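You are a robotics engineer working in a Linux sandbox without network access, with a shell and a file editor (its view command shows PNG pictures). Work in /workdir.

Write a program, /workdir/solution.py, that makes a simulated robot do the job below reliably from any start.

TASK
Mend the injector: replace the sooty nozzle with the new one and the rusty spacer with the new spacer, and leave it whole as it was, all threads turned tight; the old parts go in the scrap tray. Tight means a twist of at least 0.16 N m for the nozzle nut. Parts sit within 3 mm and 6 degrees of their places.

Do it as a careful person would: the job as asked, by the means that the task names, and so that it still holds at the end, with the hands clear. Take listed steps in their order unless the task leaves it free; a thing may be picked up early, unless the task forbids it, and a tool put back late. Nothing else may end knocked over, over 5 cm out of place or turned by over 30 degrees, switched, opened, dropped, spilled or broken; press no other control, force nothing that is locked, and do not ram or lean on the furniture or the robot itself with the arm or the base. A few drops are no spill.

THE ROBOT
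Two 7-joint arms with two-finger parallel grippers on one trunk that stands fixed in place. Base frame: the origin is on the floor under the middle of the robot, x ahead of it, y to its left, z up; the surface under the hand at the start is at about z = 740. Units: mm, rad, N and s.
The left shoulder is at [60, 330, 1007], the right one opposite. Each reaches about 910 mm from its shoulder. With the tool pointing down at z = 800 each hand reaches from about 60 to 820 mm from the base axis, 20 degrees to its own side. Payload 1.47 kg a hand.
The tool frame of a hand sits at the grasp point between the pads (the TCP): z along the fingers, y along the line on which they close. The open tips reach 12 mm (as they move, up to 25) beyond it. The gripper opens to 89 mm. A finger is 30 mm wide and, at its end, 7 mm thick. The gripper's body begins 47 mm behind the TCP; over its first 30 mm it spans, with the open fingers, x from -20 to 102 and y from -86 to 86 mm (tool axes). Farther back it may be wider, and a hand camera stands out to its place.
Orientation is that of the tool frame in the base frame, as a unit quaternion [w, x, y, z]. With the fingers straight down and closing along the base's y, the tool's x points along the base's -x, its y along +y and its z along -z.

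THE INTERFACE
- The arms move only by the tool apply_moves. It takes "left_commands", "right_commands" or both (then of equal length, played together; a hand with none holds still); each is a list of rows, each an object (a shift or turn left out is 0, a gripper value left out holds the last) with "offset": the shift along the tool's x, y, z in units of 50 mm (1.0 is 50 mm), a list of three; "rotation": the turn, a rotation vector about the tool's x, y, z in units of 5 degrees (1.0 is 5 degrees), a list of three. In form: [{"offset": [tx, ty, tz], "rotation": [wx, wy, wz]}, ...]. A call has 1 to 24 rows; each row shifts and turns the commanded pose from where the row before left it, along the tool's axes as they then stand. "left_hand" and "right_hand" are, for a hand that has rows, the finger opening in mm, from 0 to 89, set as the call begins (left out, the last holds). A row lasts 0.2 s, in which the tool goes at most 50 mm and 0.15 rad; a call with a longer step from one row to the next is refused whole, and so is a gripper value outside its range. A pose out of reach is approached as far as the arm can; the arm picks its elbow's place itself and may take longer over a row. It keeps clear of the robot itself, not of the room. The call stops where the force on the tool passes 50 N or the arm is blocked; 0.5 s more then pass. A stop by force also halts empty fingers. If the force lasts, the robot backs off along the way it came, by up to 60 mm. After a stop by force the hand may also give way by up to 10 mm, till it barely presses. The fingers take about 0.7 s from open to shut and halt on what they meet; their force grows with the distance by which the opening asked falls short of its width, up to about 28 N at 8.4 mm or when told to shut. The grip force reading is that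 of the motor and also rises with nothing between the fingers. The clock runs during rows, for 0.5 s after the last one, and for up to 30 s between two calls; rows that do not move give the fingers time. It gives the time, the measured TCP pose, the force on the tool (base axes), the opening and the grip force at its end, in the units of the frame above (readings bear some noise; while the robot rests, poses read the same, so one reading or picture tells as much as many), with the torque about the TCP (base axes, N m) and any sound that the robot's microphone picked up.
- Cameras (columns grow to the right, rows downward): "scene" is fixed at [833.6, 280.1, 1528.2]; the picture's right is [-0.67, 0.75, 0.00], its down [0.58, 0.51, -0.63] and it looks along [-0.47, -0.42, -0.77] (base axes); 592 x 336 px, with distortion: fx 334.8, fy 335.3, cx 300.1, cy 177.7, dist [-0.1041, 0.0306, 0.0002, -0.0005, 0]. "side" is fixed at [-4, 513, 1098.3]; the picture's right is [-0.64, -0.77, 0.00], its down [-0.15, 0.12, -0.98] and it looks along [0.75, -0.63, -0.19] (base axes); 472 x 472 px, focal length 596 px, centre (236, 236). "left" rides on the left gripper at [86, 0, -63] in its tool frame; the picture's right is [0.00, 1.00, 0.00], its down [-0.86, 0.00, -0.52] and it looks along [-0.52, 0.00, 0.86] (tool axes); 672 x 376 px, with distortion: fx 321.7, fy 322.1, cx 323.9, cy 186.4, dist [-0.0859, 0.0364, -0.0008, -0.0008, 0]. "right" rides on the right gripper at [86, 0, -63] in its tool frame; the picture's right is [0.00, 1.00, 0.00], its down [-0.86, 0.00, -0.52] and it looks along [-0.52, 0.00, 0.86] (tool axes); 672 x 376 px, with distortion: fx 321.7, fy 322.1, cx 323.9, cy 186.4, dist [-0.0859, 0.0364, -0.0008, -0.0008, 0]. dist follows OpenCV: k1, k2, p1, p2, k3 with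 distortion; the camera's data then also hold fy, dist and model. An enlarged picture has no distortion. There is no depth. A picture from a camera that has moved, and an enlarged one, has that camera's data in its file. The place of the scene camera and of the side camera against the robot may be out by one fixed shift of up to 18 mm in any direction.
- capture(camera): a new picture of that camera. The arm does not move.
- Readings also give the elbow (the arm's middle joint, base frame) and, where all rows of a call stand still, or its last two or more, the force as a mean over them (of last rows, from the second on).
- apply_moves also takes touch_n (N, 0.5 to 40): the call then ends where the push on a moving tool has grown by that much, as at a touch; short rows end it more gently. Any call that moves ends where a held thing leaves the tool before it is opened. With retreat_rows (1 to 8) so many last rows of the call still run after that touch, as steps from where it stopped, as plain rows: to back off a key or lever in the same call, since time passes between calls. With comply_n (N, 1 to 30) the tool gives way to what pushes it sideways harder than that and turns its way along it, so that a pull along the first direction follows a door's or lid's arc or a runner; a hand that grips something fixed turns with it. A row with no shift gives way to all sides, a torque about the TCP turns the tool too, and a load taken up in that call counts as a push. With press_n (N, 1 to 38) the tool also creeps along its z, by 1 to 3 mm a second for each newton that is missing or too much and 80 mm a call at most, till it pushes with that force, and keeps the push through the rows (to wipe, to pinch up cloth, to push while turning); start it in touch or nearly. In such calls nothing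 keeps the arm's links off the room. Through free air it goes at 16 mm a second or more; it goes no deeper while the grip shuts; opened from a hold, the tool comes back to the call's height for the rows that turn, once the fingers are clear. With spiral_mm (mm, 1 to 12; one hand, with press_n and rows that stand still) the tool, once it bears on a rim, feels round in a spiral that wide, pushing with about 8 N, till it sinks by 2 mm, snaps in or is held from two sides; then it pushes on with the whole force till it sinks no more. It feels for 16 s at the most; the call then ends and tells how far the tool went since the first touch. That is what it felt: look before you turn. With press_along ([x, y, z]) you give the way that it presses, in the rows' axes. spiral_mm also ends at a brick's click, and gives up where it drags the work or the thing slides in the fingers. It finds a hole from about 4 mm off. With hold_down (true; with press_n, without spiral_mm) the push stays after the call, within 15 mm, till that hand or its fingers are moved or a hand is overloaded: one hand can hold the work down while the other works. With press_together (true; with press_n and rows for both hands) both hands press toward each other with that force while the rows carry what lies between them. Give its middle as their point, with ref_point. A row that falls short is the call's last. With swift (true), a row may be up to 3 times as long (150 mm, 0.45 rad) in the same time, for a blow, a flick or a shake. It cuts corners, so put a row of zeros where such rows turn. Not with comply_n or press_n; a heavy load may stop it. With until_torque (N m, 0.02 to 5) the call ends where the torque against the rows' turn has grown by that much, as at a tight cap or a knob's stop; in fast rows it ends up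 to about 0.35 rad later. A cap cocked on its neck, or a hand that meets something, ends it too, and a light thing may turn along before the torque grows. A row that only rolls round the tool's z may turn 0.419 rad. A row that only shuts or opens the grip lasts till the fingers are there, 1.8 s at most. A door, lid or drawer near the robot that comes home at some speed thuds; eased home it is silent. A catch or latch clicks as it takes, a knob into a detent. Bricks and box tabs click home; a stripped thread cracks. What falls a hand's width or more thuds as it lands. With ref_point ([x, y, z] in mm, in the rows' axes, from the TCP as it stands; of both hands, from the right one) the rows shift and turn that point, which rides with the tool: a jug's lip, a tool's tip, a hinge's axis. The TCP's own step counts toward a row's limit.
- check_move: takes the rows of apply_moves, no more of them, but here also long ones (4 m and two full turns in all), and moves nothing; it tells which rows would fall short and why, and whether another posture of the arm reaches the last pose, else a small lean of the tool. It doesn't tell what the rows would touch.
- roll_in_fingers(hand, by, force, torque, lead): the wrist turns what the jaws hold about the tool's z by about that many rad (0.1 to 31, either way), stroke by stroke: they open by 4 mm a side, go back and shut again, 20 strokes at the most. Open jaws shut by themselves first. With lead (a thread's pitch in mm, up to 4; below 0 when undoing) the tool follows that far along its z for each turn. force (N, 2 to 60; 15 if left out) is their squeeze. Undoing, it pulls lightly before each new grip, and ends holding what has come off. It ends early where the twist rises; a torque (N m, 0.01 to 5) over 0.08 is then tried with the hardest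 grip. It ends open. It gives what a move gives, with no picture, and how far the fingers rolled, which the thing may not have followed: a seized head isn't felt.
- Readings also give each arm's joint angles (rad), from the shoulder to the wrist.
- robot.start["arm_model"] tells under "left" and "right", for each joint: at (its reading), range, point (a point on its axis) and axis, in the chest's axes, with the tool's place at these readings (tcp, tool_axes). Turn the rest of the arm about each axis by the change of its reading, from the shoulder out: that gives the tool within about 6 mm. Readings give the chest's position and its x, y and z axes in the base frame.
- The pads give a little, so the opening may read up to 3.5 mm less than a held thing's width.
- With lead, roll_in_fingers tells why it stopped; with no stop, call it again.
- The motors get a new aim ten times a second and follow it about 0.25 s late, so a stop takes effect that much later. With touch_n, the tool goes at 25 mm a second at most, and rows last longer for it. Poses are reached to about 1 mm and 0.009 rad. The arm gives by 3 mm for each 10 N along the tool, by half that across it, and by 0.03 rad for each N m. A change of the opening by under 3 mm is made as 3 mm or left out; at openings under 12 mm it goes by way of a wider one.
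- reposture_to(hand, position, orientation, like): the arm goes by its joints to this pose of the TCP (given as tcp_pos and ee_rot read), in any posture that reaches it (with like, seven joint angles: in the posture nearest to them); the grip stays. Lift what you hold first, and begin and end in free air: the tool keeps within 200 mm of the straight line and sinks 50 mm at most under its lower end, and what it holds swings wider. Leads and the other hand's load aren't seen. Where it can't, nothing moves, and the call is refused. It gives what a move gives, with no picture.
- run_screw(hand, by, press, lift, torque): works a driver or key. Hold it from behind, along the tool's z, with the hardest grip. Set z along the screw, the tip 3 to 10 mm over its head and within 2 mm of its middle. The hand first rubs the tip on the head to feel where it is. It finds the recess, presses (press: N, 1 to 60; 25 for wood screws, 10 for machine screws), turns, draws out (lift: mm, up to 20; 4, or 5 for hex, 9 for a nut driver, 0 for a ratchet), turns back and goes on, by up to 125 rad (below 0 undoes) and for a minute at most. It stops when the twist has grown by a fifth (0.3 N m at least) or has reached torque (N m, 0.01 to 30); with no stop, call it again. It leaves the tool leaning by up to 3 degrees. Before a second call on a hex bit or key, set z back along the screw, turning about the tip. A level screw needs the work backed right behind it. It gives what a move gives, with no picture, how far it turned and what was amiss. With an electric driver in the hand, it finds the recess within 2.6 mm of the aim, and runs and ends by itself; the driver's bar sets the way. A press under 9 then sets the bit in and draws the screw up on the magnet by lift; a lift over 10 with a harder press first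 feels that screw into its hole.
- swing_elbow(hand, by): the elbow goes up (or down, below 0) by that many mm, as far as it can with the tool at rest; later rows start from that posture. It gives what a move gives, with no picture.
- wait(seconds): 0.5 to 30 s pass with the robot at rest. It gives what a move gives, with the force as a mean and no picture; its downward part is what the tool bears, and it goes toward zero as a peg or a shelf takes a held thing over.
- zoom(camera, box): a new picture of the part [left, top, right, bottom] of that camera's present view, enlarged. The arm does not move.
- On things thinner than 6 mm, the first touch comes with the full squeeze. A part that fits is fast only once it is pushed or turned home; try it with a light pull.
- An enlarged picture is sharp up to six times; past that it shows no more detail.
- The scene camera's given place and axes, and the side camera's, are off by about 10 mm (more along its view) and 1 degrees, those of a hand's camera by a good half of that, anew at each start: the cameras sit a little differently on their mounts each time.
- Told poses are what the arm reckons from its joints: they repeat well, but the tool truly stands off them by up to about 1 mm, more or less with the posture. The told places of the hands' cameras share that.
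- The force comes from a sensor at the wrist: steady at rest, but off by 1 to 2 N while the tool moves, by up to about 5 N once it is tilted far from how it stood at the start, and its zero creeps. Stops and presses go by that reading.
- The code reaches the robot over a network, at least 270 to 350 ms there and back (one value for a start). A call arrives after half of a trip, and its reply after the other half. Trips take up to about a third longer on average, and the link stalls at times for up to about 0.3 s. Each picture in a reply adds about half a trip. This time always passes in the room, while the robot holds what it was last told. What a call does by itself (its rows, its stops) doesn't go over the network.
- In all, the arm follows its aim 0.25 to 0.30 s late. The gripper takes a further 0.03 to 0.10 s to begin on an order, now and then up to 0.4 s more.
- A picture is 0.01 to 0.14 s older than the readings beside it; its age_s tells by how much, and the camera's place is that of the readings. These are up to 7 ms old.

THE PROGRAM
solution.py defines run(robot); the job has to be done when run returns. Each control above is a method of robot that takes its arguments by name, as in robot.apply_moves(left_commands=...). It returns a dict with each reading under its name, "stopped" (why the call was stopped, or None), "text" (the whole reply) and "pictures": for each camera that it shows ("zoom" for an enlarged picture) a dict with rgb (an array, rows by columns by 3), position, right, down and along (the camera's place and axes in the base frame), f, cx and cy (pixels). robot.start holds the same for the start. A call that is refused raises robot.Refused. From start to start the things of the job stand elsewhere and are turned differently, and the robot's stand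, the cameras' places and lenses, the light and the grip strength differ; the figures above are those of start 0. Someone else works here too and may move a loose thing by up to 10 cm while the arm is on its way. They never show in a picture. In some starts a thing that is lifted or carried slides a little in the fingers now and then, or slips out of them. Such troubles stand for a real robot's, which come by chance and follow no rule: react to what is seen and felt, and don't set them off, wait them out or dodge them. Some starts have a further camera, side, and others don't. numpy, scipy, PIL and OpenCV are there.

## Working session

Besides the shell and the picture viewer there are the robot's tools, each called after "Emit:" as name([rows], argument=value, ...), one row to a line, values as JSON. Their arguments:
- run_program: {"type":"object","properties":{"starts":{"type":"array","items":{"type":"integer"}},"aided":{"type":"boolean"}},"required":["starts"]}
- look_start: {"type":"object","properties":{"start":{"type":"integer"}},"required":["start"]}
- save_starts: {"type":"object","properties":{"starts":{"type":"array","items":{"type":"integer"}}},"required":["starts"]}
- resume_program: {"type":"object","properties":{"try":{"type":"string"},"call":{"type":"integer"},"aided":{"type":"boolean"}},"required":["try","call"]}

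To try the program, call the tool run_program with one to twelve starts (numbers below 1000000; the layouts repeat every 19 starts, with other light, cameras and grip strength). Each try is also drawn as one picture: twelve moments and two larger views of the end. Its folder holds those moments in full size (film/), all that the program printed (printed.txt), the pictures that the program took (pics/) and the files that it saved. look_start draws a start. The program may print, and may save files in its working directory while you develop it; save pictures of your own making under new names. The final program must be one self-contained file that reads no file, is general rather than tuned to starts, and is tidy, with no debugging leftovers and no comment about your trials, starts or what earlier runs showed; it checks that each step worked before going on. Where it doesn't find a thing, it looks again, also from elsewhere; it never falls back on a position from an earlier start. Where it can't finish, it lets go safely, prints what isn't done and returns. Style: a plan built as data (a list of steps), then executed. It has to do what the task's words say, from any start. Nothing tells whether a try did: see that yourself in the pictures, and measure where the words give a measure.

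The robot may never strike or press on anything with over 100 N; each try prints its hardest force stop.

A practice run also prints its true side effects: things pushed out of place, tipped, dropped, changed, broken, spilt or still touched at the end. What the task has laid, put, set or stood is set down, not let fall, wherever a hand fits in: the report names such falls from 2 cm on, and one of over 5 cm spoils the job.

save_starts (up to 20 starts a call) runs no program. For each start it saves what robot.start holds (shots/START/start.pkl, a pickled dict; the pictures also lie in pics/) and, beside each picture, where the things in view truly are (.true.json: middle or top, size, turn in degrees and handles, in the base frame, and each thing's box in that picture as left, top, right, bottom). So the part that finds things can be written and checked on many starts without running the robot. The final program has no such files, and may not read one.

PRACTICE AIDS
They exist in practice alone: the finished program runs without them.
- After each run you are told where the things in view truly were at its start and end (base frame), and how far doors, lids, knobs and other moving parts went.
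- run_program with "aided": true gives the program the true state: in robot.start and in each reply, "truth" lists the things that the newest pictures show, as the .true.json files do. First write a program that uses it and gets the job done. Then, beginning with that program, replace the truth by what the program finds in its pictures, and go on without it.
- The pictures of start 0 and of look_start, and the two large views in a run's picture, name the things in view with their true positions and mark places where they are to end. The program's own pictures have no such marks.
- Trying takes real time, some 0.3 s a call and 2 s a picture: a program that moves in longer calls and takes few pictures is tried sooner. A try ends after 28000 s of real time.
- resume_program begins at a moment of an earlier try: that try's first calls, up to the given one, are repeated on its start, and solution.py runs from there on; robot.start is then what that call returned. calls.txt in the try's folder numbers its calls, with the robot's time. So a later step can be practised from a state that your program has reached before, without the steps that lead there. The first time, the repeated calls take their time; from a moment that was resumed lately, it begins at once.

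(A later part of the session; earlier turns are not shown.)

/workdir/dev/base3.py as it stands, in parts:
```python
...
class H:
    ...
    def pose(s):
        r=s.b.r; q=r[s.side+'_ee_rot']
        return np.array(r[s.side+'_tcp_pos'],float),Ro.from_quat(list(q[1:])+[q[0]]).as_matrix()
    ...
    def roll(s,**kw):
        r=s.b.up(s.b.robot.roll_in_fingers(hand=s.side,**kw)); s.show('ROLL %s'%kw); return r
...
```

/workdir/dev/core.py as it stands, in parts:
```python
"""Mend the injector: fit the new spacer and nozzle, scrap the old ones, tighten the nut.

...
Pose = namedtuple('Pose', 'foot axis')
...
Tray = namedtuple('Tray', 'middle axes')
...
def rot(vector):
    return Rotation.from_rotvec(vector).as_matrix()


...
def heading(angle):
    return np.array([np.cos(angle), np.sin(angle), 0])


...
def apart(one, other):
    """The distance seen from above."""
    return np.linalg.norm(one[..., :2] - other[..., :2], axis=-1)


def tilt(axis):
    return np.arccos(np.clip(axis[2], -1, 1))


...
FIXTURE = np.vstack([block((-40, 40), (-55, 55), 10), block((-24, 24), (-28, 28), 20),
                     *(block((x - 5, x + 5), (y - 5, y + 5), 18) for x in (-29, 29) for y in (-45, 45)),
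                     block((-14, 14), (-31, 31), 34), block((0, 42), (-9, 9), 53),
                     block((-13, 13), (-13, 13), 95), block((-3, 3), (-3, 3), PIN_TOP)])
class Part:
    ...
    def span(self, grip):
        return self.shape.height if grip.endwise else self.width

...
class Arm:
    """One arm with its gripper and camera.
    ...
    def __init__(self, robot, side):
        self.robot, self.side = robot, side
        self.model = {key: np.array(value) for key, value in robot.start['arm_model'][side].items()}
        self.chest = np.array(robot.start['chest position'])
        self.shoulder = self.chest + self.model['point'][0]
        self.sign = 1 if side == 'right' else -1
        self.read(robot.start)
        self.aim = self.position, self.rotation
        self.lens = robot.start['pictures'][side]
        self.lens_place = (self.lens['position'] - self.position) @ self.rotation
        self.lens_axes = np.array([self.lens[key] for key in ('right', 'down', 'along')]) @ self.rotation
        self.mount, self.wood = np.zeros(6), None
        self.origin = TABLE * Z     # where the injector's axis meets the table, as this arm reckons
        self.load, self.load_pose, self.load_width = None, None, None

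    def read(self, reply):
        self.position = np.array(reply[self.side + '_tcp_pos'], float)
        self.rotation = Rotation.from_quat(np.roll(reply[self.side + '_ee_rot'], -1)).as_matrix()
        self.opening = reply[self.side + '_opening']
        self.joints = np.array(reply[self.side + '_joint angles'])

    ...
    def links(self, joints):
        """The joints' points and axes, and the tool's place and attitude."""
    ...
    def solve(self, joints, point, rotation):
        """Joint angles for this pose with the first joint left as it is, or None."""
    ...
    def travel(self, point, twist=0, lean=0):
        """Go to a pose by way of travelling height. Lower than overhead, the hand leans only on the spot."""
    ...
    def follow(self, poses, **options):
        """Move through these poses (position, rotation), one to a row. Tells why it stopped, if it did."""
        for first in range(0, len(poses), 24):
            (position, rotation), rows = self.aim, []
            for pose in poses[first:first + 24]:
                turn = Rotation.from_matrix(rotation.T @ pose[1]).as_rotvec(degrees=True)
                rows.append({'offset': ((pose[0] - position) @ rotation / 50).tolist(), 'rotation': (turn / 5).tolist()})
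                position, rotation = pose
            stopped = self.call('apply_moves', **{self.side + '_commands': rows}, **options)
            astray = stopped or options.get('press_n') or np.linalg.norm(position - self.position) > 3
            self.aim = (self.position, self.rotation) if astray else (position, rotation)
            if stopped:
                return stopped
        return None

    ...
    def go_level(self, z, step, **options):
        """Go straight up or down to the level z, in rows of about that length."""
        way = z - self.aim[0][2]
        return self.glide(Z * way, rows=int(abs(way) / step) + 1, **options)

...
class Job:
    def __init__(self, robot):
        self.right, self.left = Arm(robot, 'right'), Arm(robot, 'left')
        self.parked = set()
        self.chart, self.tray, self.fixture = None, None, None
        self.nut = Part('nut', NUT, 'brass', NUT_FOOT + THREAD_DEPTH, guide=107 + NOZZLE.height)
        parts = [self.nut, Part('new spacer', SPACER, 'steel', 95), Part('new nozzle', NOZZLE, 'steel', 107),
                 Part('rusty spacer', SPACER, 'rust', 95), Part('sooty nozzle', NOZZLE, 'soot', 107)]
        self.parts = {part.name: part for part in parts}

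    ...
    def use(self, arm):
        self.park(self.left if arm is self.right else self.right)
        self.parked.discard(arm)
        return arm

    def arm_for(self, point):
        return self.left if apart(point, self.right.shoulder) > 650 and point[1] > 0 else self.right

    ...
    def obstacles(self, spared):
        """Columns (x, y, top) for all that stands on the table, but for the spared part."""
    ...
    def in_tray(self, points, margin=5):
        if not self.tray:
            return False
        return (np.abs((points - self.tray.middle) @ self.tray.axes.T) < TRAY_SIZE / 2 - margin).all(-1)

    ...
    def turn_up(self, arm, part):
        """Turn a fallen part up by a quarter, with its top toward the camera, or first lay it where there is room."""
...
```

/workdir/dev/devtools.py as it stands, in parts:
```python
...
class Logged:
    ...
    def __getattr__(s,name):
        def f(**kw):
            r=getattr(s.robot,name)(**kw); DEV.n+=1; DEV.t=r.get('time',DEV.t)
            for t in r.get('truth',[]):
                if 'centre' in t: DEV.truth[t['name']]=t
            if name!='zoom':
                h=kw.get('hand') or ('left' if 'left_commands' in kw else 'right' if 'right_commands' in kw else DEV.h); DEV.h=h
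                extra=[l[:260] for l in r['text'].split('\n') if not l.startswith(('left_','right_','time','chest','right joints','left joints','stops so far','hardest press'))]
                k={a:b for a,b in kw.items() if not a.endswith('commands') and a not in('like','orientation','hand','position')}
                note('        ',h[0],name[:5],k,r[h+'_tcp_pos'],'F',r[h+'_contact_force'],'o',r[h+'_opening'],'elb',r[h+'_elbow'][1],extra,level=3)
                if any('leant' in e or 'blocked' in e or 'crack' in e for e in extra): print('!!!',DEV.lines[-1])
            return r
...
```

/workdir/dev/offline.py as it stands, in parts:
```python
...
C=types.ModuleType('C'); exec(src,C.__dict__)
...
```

```bash
cd /workdir/dev && cat > t_kin.py <<'E'
# kinematic dry run of the recovery planning: lying parts at random places
from offline import *
from scipy.spatial.transform import Rotation
import collections,time
class Fake:
    class Refused(Exception): pass
    def __init__(s): s.start=pickle.load(open('/workdir/shots/4/start.pkl','rb')); s.span=24; s.reset()
    def reset(s): s.elb=0; s.err=0; s.j6=9; s.lim=9
    def bind(s,job): s.A={'right':job.right,'left':job.left}; s.j={k:a.joints.copy() for k,a in s.A.items()}; s.o={'right':60,'left':60}
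    def log(s,h):
        a=s.A[h]; pts=a.links(s.j[h])[0]; lo,hi=a.model['range'].T
        if h=='right': s.elb=min(s.elb,pts[3][1])
        s.j6=min(s.j6,s.j[h][5]); s.lim=min(s.lim,(s.j[h]-lo).min(),(hi-s.j[h]).min())
    def reply(s):
        r={'stopped':None}
        for h,a in s.A.items():
            _,_,p,R=a.links(s.j[h]); r[h+'_tcp_pos']=p; r[h+'_ee_rot']=np.roll(Rotation.from_matrix(R).as_quat(),1); r[h+'_opening']=s.o[h]; r[h+'_joint angles']=s.j[h]
        return r
    def reposture_to(s,hand,position,like,orientation):
        for j in np.linspace(s.j[hand],np.array(like),6)[1:]: s.j[hand]=j; s.log(hand)
        return s.reply()
    def apply_moves(s,**k):
        h='right' if 'right_commands' in k else 'left'; a=s.A[h]
        if h+'_hand' in k: s.o[h]=max(k[h+'_hand'],s.span)
        _,_,p,R=a.links(s.j[h]); j=s.j[h]
        for row in k[h+'_commands']:
            p=p+R@np.array(row['offset'])*50; R=R@C.rot(np.radians(5)*np.array(row['rotation']))
            for _ in range(2):
                pts,ax,tcp,re=a.links(j); e=np.r_[p-tcp,300*Rotation.from_matrix(R@re.T).as_rotvec()]
                J=np.vstack([np.cross(ax,tcp-pts).T,300*ax.T]); j=j+J.T@np.linalg.solve(J@J.T+np.eye(6),e)
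            s.j[h]=j; s.log(h)
        return s.reply()
def feel(self,z,slack): self.go_level(z,5); return True
C.Arm.feel_down=feel; C.Job.identify=lambda *a:True; C.Job.look_in_hand=lambda *a:True
_pu=C.Job.pick_up
def pu(self,arm,part,grip): arm.robot.span=part.span(grip); LOG.append('g(%.1f %.2f %d %d)'%grip); _pu(self,arm,part,grip)
C.Job.pick_up=pu
_sd=C.Job.set_down
def sd(self,arm,spot,t,l): LOG.append('%s s(%d %d %.1f %.2f)'%(arm.side[0],*(spot-arm.origin)[:2],t,l)); _sd(self,arm,spot,t,l)
C.Job.set_down=sd
def make(o):
    f=Fake(); job=C.Job(f); f.bind(job); job.right.origin=job.left.origin=o
    job.fixture=o+C.FIXTURE@C.rot(C.Z*np.pi).T
    job.tray=C.Tray(o+[30,-220,4],np.array([C.X,C.Y]))
    ch=object.__new__(C.Chart); steps=np.mgrid[-280:420:4,-520:640:4,0:1]; ch.cells=o+steps[...,0].transpose(1,2,0); ch.origin=o
    x,y=(ch.cells-o)[...,0],(ch.cells-o)[...,1]; top=(x>-165)&(x<400)&(y>-420)
    tall=(x>230)&(x<380)&(abs(y-20)<190)
    bare=top&~tall&~((abs(x)<45)&(abs(y)<65))&~job.in_tray(ch.cells,-5)&(y<340)
    hs=np.minimum(20+8*np.cumsum(tall,0),270)
    ch.tall=np.vstack([(ch.cells+hs[...,None]*C.Z)[::2,::2][tall[::2,::2]],ch.cells[::2,0]*[1,0,1]+[0,o[1]-460,290]]); ch.low=np.zeros((0,3))
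    ch.elbow_room,ch.inland=(cv2.distanceTransform(np.uint8(m),cv2.DIST_L2,5)*4 for m in (bare,top)); job.chart=ch
    return f,job
rng=np.random.default_rng(int(sys.argv[1])); stat=collections.Counter()
for n in range(int(sys.argv[2])):
    o=np.array([rng.choice([375,375,425,475,575]),-30,740.]); f,job=make(o)
    part=job.parts[rng.choice(['nut','new nozzle','new spacer'])]; LOG=[]
    while True:
        p=o+[rng.uniform(-140,200),rng.uniform(-330,300),0] if rng.random()<0.7 else o+rng.uniform(55,100)*C.heading(rng.uniform(0,7))
        ax=C.heading(rng.uniform(0,7)); part.pose=C.Pose(p+C.Z*part.shape.radius-ax*part.shape.height/2,ax)
        pts=np.array([part.pose.foot+ax*h for h in np.linspace(0,part.shape.height,5)])
        if C.apart(pts[:,None],job.obstacles(part)).min()>part.shape.radius: break
    res='ok'; t=time.time()
    try:
        for k in range(6):
            if C.tilt(part.pose.axis)<0.6 or (part.shape is C.SPACER and C.tilt(part.pose.axis)>2.6): break
            arm=job.use(job.arm_for(part.middle))
            if k==0: arm.travel(arm.origin+C.TRAVEL*C.Z); f.reset()
            job.turn_up(arm,part)
        else: res='loop'
    except C.Trouble as e: res=str(e)
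    bad=f.elb<-355 or f.j6<0.35 or f.lim<0 or res!='ok'
    stat[res,bad]+=1; stat['n%d'%k]+=1
    if bad or len(sys.argv)>3: print(o[0],part.name,(p-o)[:2].round(),ax[:2].round(1),res,'elb %.0f j6 %.2f lim %.2f'%(f.elb,f.j6,f.lim),' '.join(LOG),'%.1fs'%(time.time()-t))
print(stat)
E
timeout 550 python t_kin.py 1 80
```

```text
425.0 new nozzle [141. -72.] [-0.8 -0.6] ok elb -298 j6 0.17 lim 0.93 g(-0.3 0.00 0 0) r s(152 -64 1.6 0.00) g(-1.5 -0.52 0 0) r s(128 -64 1.6 0.96) 0.6s
375.0 nut [  14. -246.] [-0.9  0.3] ok elb -323 j6 0.32 lim 0.56 g(-1.1 -0.25 0 1) r s(104 -64 0.8 -0.25) g(-0.8 -0.52 0 0) r s(128 -40 1.6 0.96) 0.6s
575.0 nut [ 35. -92.] [-0.8 -0.6] ok elb -327 j6 -0.34 lim 0.62 g(-0.3 0.00 0 0) r s(8 128 0.0 0.00) g(2.0 -0.52 0 0) l s(32 152 -0.8 0.96) 0.6s
575.0 nut [190.  -5.] [0.7 0.7] the nut is out of reach elb 0 j6 9.00 lim 9.00  0.3s
425.0 new nozzle [82. 11.] [1.  0.3] ok elb -457 j6 -0.08 lim 0.80 g(0.3 -0.52 0 0) r s(128 32 -0.8 0.96) 0.2s
475.0 new nozzle [-119.   74.] [ 1.  -0.3] ok elb -327 j6 -0.09 lim 0.55 g(1.2 0.00 0 0) r s(56 152 0.0 0.00) g(-1.2 -0.52 0 0) l s(56 152 -0.8 0.96) 0.4s
375.0 new nozzle [146.  -9.] [-0.9 -0.4] ok elb -300 j6 0.12 lim 0.83 g(-1.4 0.00 0 1) r s(128 -16 0.0 0.00) g(-1.6 -0.52 0 0) r s(128 -16 1.6 0.96) 0.4s
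575.0 new spacer [139. 100.] [ 0.7 -0.7] ok elb 0 j6 0.04 lim 0.86 g(0.4 0.25 0 0) l s(80 128 -1.6 0.25) g(-1.6 -0.52 0 0) l s(80 128 -0.8 0.96) 0.5s
575.0 nut [-93. -15.] [-0.3  0.9] ok elb -281 j6 -0.04 lim 0.75 g(-1.3 -0.52 0 0) r s(32 152 0.8 0.96) 0.2s
575.0 nut [105. 196.] [-0.4  0.9] ok elb 0 j6 0.17 lim 0.82 g(-2.2 -0.52 0 0) l s(80 152 -0.8 0.96) 0.2s
375.0 new nozzle [172. 191.] [ 1.  -0.1] ok elb -462 j6 -0.25 lim 0.78 g(-0.3 0.00 -8 0) l s(80 128 0.0 0.00) g(1.4 -0.52 0 0) r s(80 128 -0.8 0.96) 0.4s
475.0 nut [-79. -80.] [1. 0.] ok elb -312 j6 0.26 lim 0.66 g(0.5 -0.52 0 0) r s(128 32 -0.8 0.96) 0.2s
475.0 nut [-104.   69.] [-0.9  0.5] ok elb -294 j6 -0.28 lim 0.91 g(-1.8 -0.52 0 0) r s(32 152 0.8 0.96) 0.1s
375.0 new spacer [  7. 216.] [-0.3 -1. ] ok elb -301 j6 -0.04 lim 0.44 g(-0.3 0.00 0 0) r s(32 152 -1.6 0.00) g(1.5 -0.52 0 0) r s(32 152 0.8 0.96) 0.4s
375.0 new spacer [  45. -206.] [0.8 0.6] ok elb -318 j6 0.29 lim 0.70 g(-0.4 -0.25 0 0) r s(128 -64 -0.8 -0.25) g(-0.8 -0.52 0 0) r s(128 -40 1.6 0.96) 0.4s
375.0 nut [-115. -168.] [ 0.6 -0.8] ok elb -318 j6 0.32 lim 0.13 g(1.5 0.00 0 0) r s(128 -64 -0.8 0.00) g(-0.8 -0.52 0 0) r s(128 -40 1.6 0.96) 0.4s
375.0 new spacer [ 59. 199.] [ 0.4 -0.9] ok elb -448 j6 -0.32 lim 0.59 g(2.1 -0.52 0 0) r s(56 176 -0.8 0.96) 0.2s
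425.0 new nozzle [172. 104.] [-0.9 -0.4] ok elb -488 j6 -0.26 lim 0.66 g(2.4 0.00 0 0) l s(128 80 0.8 0.00) g(2.0 -0.52 0 0) r s(128 80 -0.8 0.96) 0.5s
425.0 nut [188. -77.] [-0.5  0.9] ok elb -298 j6 0.19 lim 0.97 g(-1.7 -0.52 0 0) r s(152 -64 1.6 0.96) 0.3s
375.0 new nozzle [  37. -135.] [-0.9  0.4] ok elb -309 j6 0.29 lim 0.65 g(-0.8 -0.25 8 1) r s(104 -64 0.8 -0.25) g(-0.7 -0.52 0 0) r s(128 -64 1.6 0.96) 0.6s
475.0 new spacer [196. 148.] [-0.8  0.6] ok elb 0 j6 0.01 lim 0.90 g(1.9 0.00 0 1) l s(128 104 0.0 0.00) g(1.6 -0.52 0 0) l s(128 80 0.8 0.96) 0.4s
575.0 new nozzle [ 190. -150.] [ 0.5 -0.9] ok elb -368 j6 0.05 lim 0.56 g(1.3 0.50 0 0) r s(80 128 -0.8 0.50) g(-1.8 -0.52 0 0) l s(80 128 -0.8 0.96) 0.5s
575.0 new nozzle [ 168. -319.] [-0.5  0.9] ok elb -339 j6 -0.89 lim 0.67 g(1.0 0.25 0 0) r s(32 152 0.0 0.25) g(2.1 -0.52 0 0) l s(32 152 -0.8 0.96) 0.5s
425.0 new spacer [149.  52.] [ 0.8 -0.6] ok elb -434 j6 0.02 lim 0.94 g(-1.9 -0.52 0 0) r s(128 56 -0.8 0.96) 0.2s
375.0 new nozzle [ 80. -21.] [ 0.4 -0.9] ok elb -371 j6 -0.90 lim 0.70 g(1.8 -0.52 0 0) r s(128 32 -0.8 0.96) 0.2s
575.0 new nozzle [-76.  95.] [-0.7 -0.8] ok elb -327 j6 -0.90 lim 0.35 g(-0.1 0.00 0 0) r s(8 128 0.0 0.00) g(2.1 -0.52 0 0) l s(32 152 -0.8 0.96) 0.4s
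475.0 new spacer [-107.  137.] [-0.2 -1. ] ok elb -275 j6 -0.05 lim 0.81 g(-0.5 -0.52 0 0) r s(32 152 0.8 0.96) 0.1s
375.0 new nozzle [  6. 102.] [0.5 0.9] ok elb -301 j6 -0.13 lim 0.35 g(-0.2 -0.52 0 0) r s(32 128 0.8 0.96) 0.2s
375.0 new nozzle [-108.  277.] [ 0.5 -0.8] ok elb -301 j6 0.01 lim 0.43 g(2.3 -0.52 0 0) r s(32 152 0.8 0.96) 0.1s
425.0 new nozzle [175.  62.] [0.7 0.7] ok elb -444 j6 0.03 lim 0.96 g(1.8 0.00 0 0) l s(128 32 0.0 0.00) g(-2.0 -0.52 0 0) r s(128 32 -0.8 0.96) 0.4s
375.0 nut [-109.   68.] [-0.4 -0.9] ok elb -294 j6 -0.02 lim 0.46 g(-0.1 0.00 0 0) r s(32 152 -1.6 0.00) g(1.5 -0.52 0 0) r s(32 152 0.8 0.96) 0.4s
375.0 nut [90. 11.] [-0. -1.] ok elb -458 j6 -0.02 lim 0.83 g(-0.9 0.00 0 0) r s(128 8 1.6 0.00) g(-1.5 -0.52 0 0) r s(128 32 -0.8 0.96) 0.5s
425.0 new spacer [-132. -289.] [0.9 0.5] ok elb -328 j6 0.35 lim 0.30 g(-0.4 -0.25 0 0) r s(128 -64 -0.8 -0.25) g(-0.8 -0.52 0 0) r s(128 -40 1.6 0.96) 0.4s
575.0 new nozzle [-55. -78.] [0.9 0.3] ok elb -327 j6 -0.03 lim 0.88 g(0.1 0.00 0 0) r s(8 128 0.0 0.00) g(-1.1 -0.52 0 0) l s(32 152 -0.8 0.96) 0.5s
425.0 new nozzle [-118. -297.] [0.1 1. ] ok elb -332 j6 0.16 lim 0.27 g(-1.5 -0.52 0 0) r s(128 -64 1.6 0.96) 0.2s
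575.0 nut [-124. -287.] [0.8 0.5] ok elb -329 j6 -0.22 lim 0.72 g(-0.5 -0.25 0 0) r s(8 200 2.4 -0.25) g(1.3 -0.52 0 0) l s(32 152 -0.8 0.96) 1.3s
425.0 nut [ 134. -162.] [-0.4  0.9] ok elb -305 j6 0.18 lim 0.93 g(-0.1 0.00 0 1) r s(128 -64 0.0 0.00) g(-1.6 -0.52 0 0) r s(128 -40 1.6 0.96) 0.4s
375.0 new nozzle [-81. -24.] [-0.9  0.5] ok elb -340 j6 0.19 lim 0.40 g(1.3 0.50 0 0) r s(128 -16 -1.6 0.50) g(1.6 -0.52 0 0) r s(128 -16 1.6 0.96) 0.5s
425.0 new nozzle [-127.  195.] [0.9 0.4] ok elb -295 j6 -0.01 lim 0.65 g(0.8 -0.52 0 0) r s(32 152 0.8 0.96) 0.1s
375.0 new spacer [ -6. -96.] [0.4 0.9] ok elb -440 j6 0.30 lim 0.11 g(2.6 0.25 0 0) r s(128 -40 -1.6 0.25) g(1.6 -0.52 0 0) r s(128 -40 1.6 0.96) 0.5s
575.0 nut [77. 50.] [0.2 1. ] ok elb 0 j6 -0.25 lim 0.59 g(1.3 0.00 0 0) l s(80 128 0.8 0.00) g(-2.3 -0.52 0 0) l s(80 128 0.8 0.96) 0.4s
575.0 new nozzle [137. -36.] [-0.3  0.9] ok elb -327 j6 -0.25 lim 0.71 g(0.0 0.25 0 1) r s(56 128 0.8 0.25) g(-1.8 -0.52 0 0) l s(56 128 0.8 0.96) 0.7s
375.0 nut [-69. 295.] [ 0.4 -0.9] ok elb -300 j6 0.13 lim 0.59 g(2.4 -0.52 0 0) r s(32 152 0.8 0.96) 0.1s
375.0 new nozzle [-105.  -82.] [0.6 0.8] ok elb -306 j6 -0.36 lim 0.40 g(1.4 -0.25 0 1) r s(32 128 0.0 -0.25) g(-1.6 -0.52 0 0) r s(32 128 0.8 0.96) 0.5s
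575.0 new nozzle [-95. 121.] [-0.7 -0.7] ok elb -327 j6 -0.90 lim 0.36 g(0.0 0.00 0 0) r s(8 128 0.0 0.00) g(2.1 -0.52 0 0) l s(32 152 -0.8 0.96) 0.4s
475.0 new nozzle [ 2. 93.] [0.4 0.9] ok elb -327 j6 -0.07 lim 0.75 g(-0.4 0.00 8 0) r s(80 128 0.0 0.00) g(-1.2 -0.52 0 0) l s(80 128 -0.8 0.96) 0.4s
375.0 new spacer [ 117. -133.] [-0.8  0.6] ok elb -312 j6 0.10 lim 0.77 g(-0.6 0.00 0 1) r s(128 -64 0.0 0.00) g(-1.6 -0.52 0 0) r s(128 -40 1.6 0.96) 0.4s
425.0 new nozzle [-42. 277.] [-0.3  1. ] ok elb -324 j6 -0.29 lim 0.60 g(1.0 -0.25 0 0) l s(32 152 0.0 -0.25) g(-1.8 -0.52 0 0) r s(32 152 0.8 0.96) 0.3s
575.0 new spacer [ 22. -86.] [ 0.3 -0.9] ok elb -285 j6 0.27 lim 0.89 g(1.6 -0.52 0 0) r s(80 128 0.8 0.96) 0.2s
475.0 new spacer [ 73. 176.] [ 1.  -0.1] ok elb 0 j6 -0.09 lim 0.71 g(-0.3 -0.52 0 0) l s(80 152 -0.8 0.96) 0.2s
475.0 new spacer [-21.  71.] [1.  0.1] ok elb -273 j6 -0.19 lim 0.80 g(-1.0 0.00 8 1) r s(32 152 0.0 0.00) g(-1.6 -0.52 0 0) r s(32 152 0.8 0.96) 0.3s
375.0 new spacer [   3. -314.] [0.4 0.9] ok elb -327 j6 0.29 lim 0.48 g(-1.2 -0.25 0 0) r s(128 -64 -0.8 -0.25) g(-0.8 -0.52 0 0) r s(128 -40 1.6 0.96) 0.4s
375.0 new spacer [-110.  -97.] [-0.7  0.8] ok elb -462 j6 -0.03 lim 0.40 g(-1.5 -0.52 0 0) r s(128 32 -0.8 0.96) 0.2s
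375.0 new spacer [96.  9.] [ 1.  -0.1] ok elb -487 j6 -0.07 lim 0.77 g(0.7 0.00 0 0) r s(128 8 -0.8 0.00) g(-0.8 -0.52 0 0) r s(128 32 -0.8 0.96) 0.4s
575.0 new spacer [ 66. 129.] [0.6 0.8] ok elb 0 j6 0.07 lim 0.77 g(-1.3 -0.52 0 0) l s(80 128 -0.8 0.96) 0.2s
475.0 nut [97.  3.] [ 0.3 -1. ] ok elb -488 j6 -0.19 lim 0.72 g(1.8 -0.52 0 0) r s(128 32 -0.8 0.96) 0.2s
575.0 nut [169. 146.] [0.3 0.9] ok elb 0 j6 -0.25 lim 0.58 g(0.0 0.25 0 1) l s(80 128 -0.8 0.25) g(-2.4 -0.52 0 0) l s(80 128 0.8 0.96) 0.6s
425.0 new spacer [  76. -106.] [0.1 1. ] ok elb -303 j6 0.23 lim 0.83 g(-1.1 -0.52 0 0) r s(128 -64 1.6 0.96) 0.2s
375.0 nut [-115. -286.] [0.8 0.6] ok elb -327 j6 0.32 lim 0.17 g(-0.6 -0.25 0 0) r s(128 -64 -0.8 -0.25) g(-0.8 -0.52 0 0) r s(128 -40 1.6 0.96) 0.4s
375.0 new spacer [-96.   1.] [-0.8 -0.6] ok elb -469 j6 -0.05 lim 0.80 g(0.3 -0.25 0 0) r s(128 8 1.6 -0.25) g(-1.5 -0.52 0 0) r s(128 32 -0.8 0.96) 0.6s
Counter({('ok', np.True_): 59, 'n2': 53, 'n1': 26, ('ok', False): 20, ('the nut is out of reach', True): 1, 'n0': 1})
```

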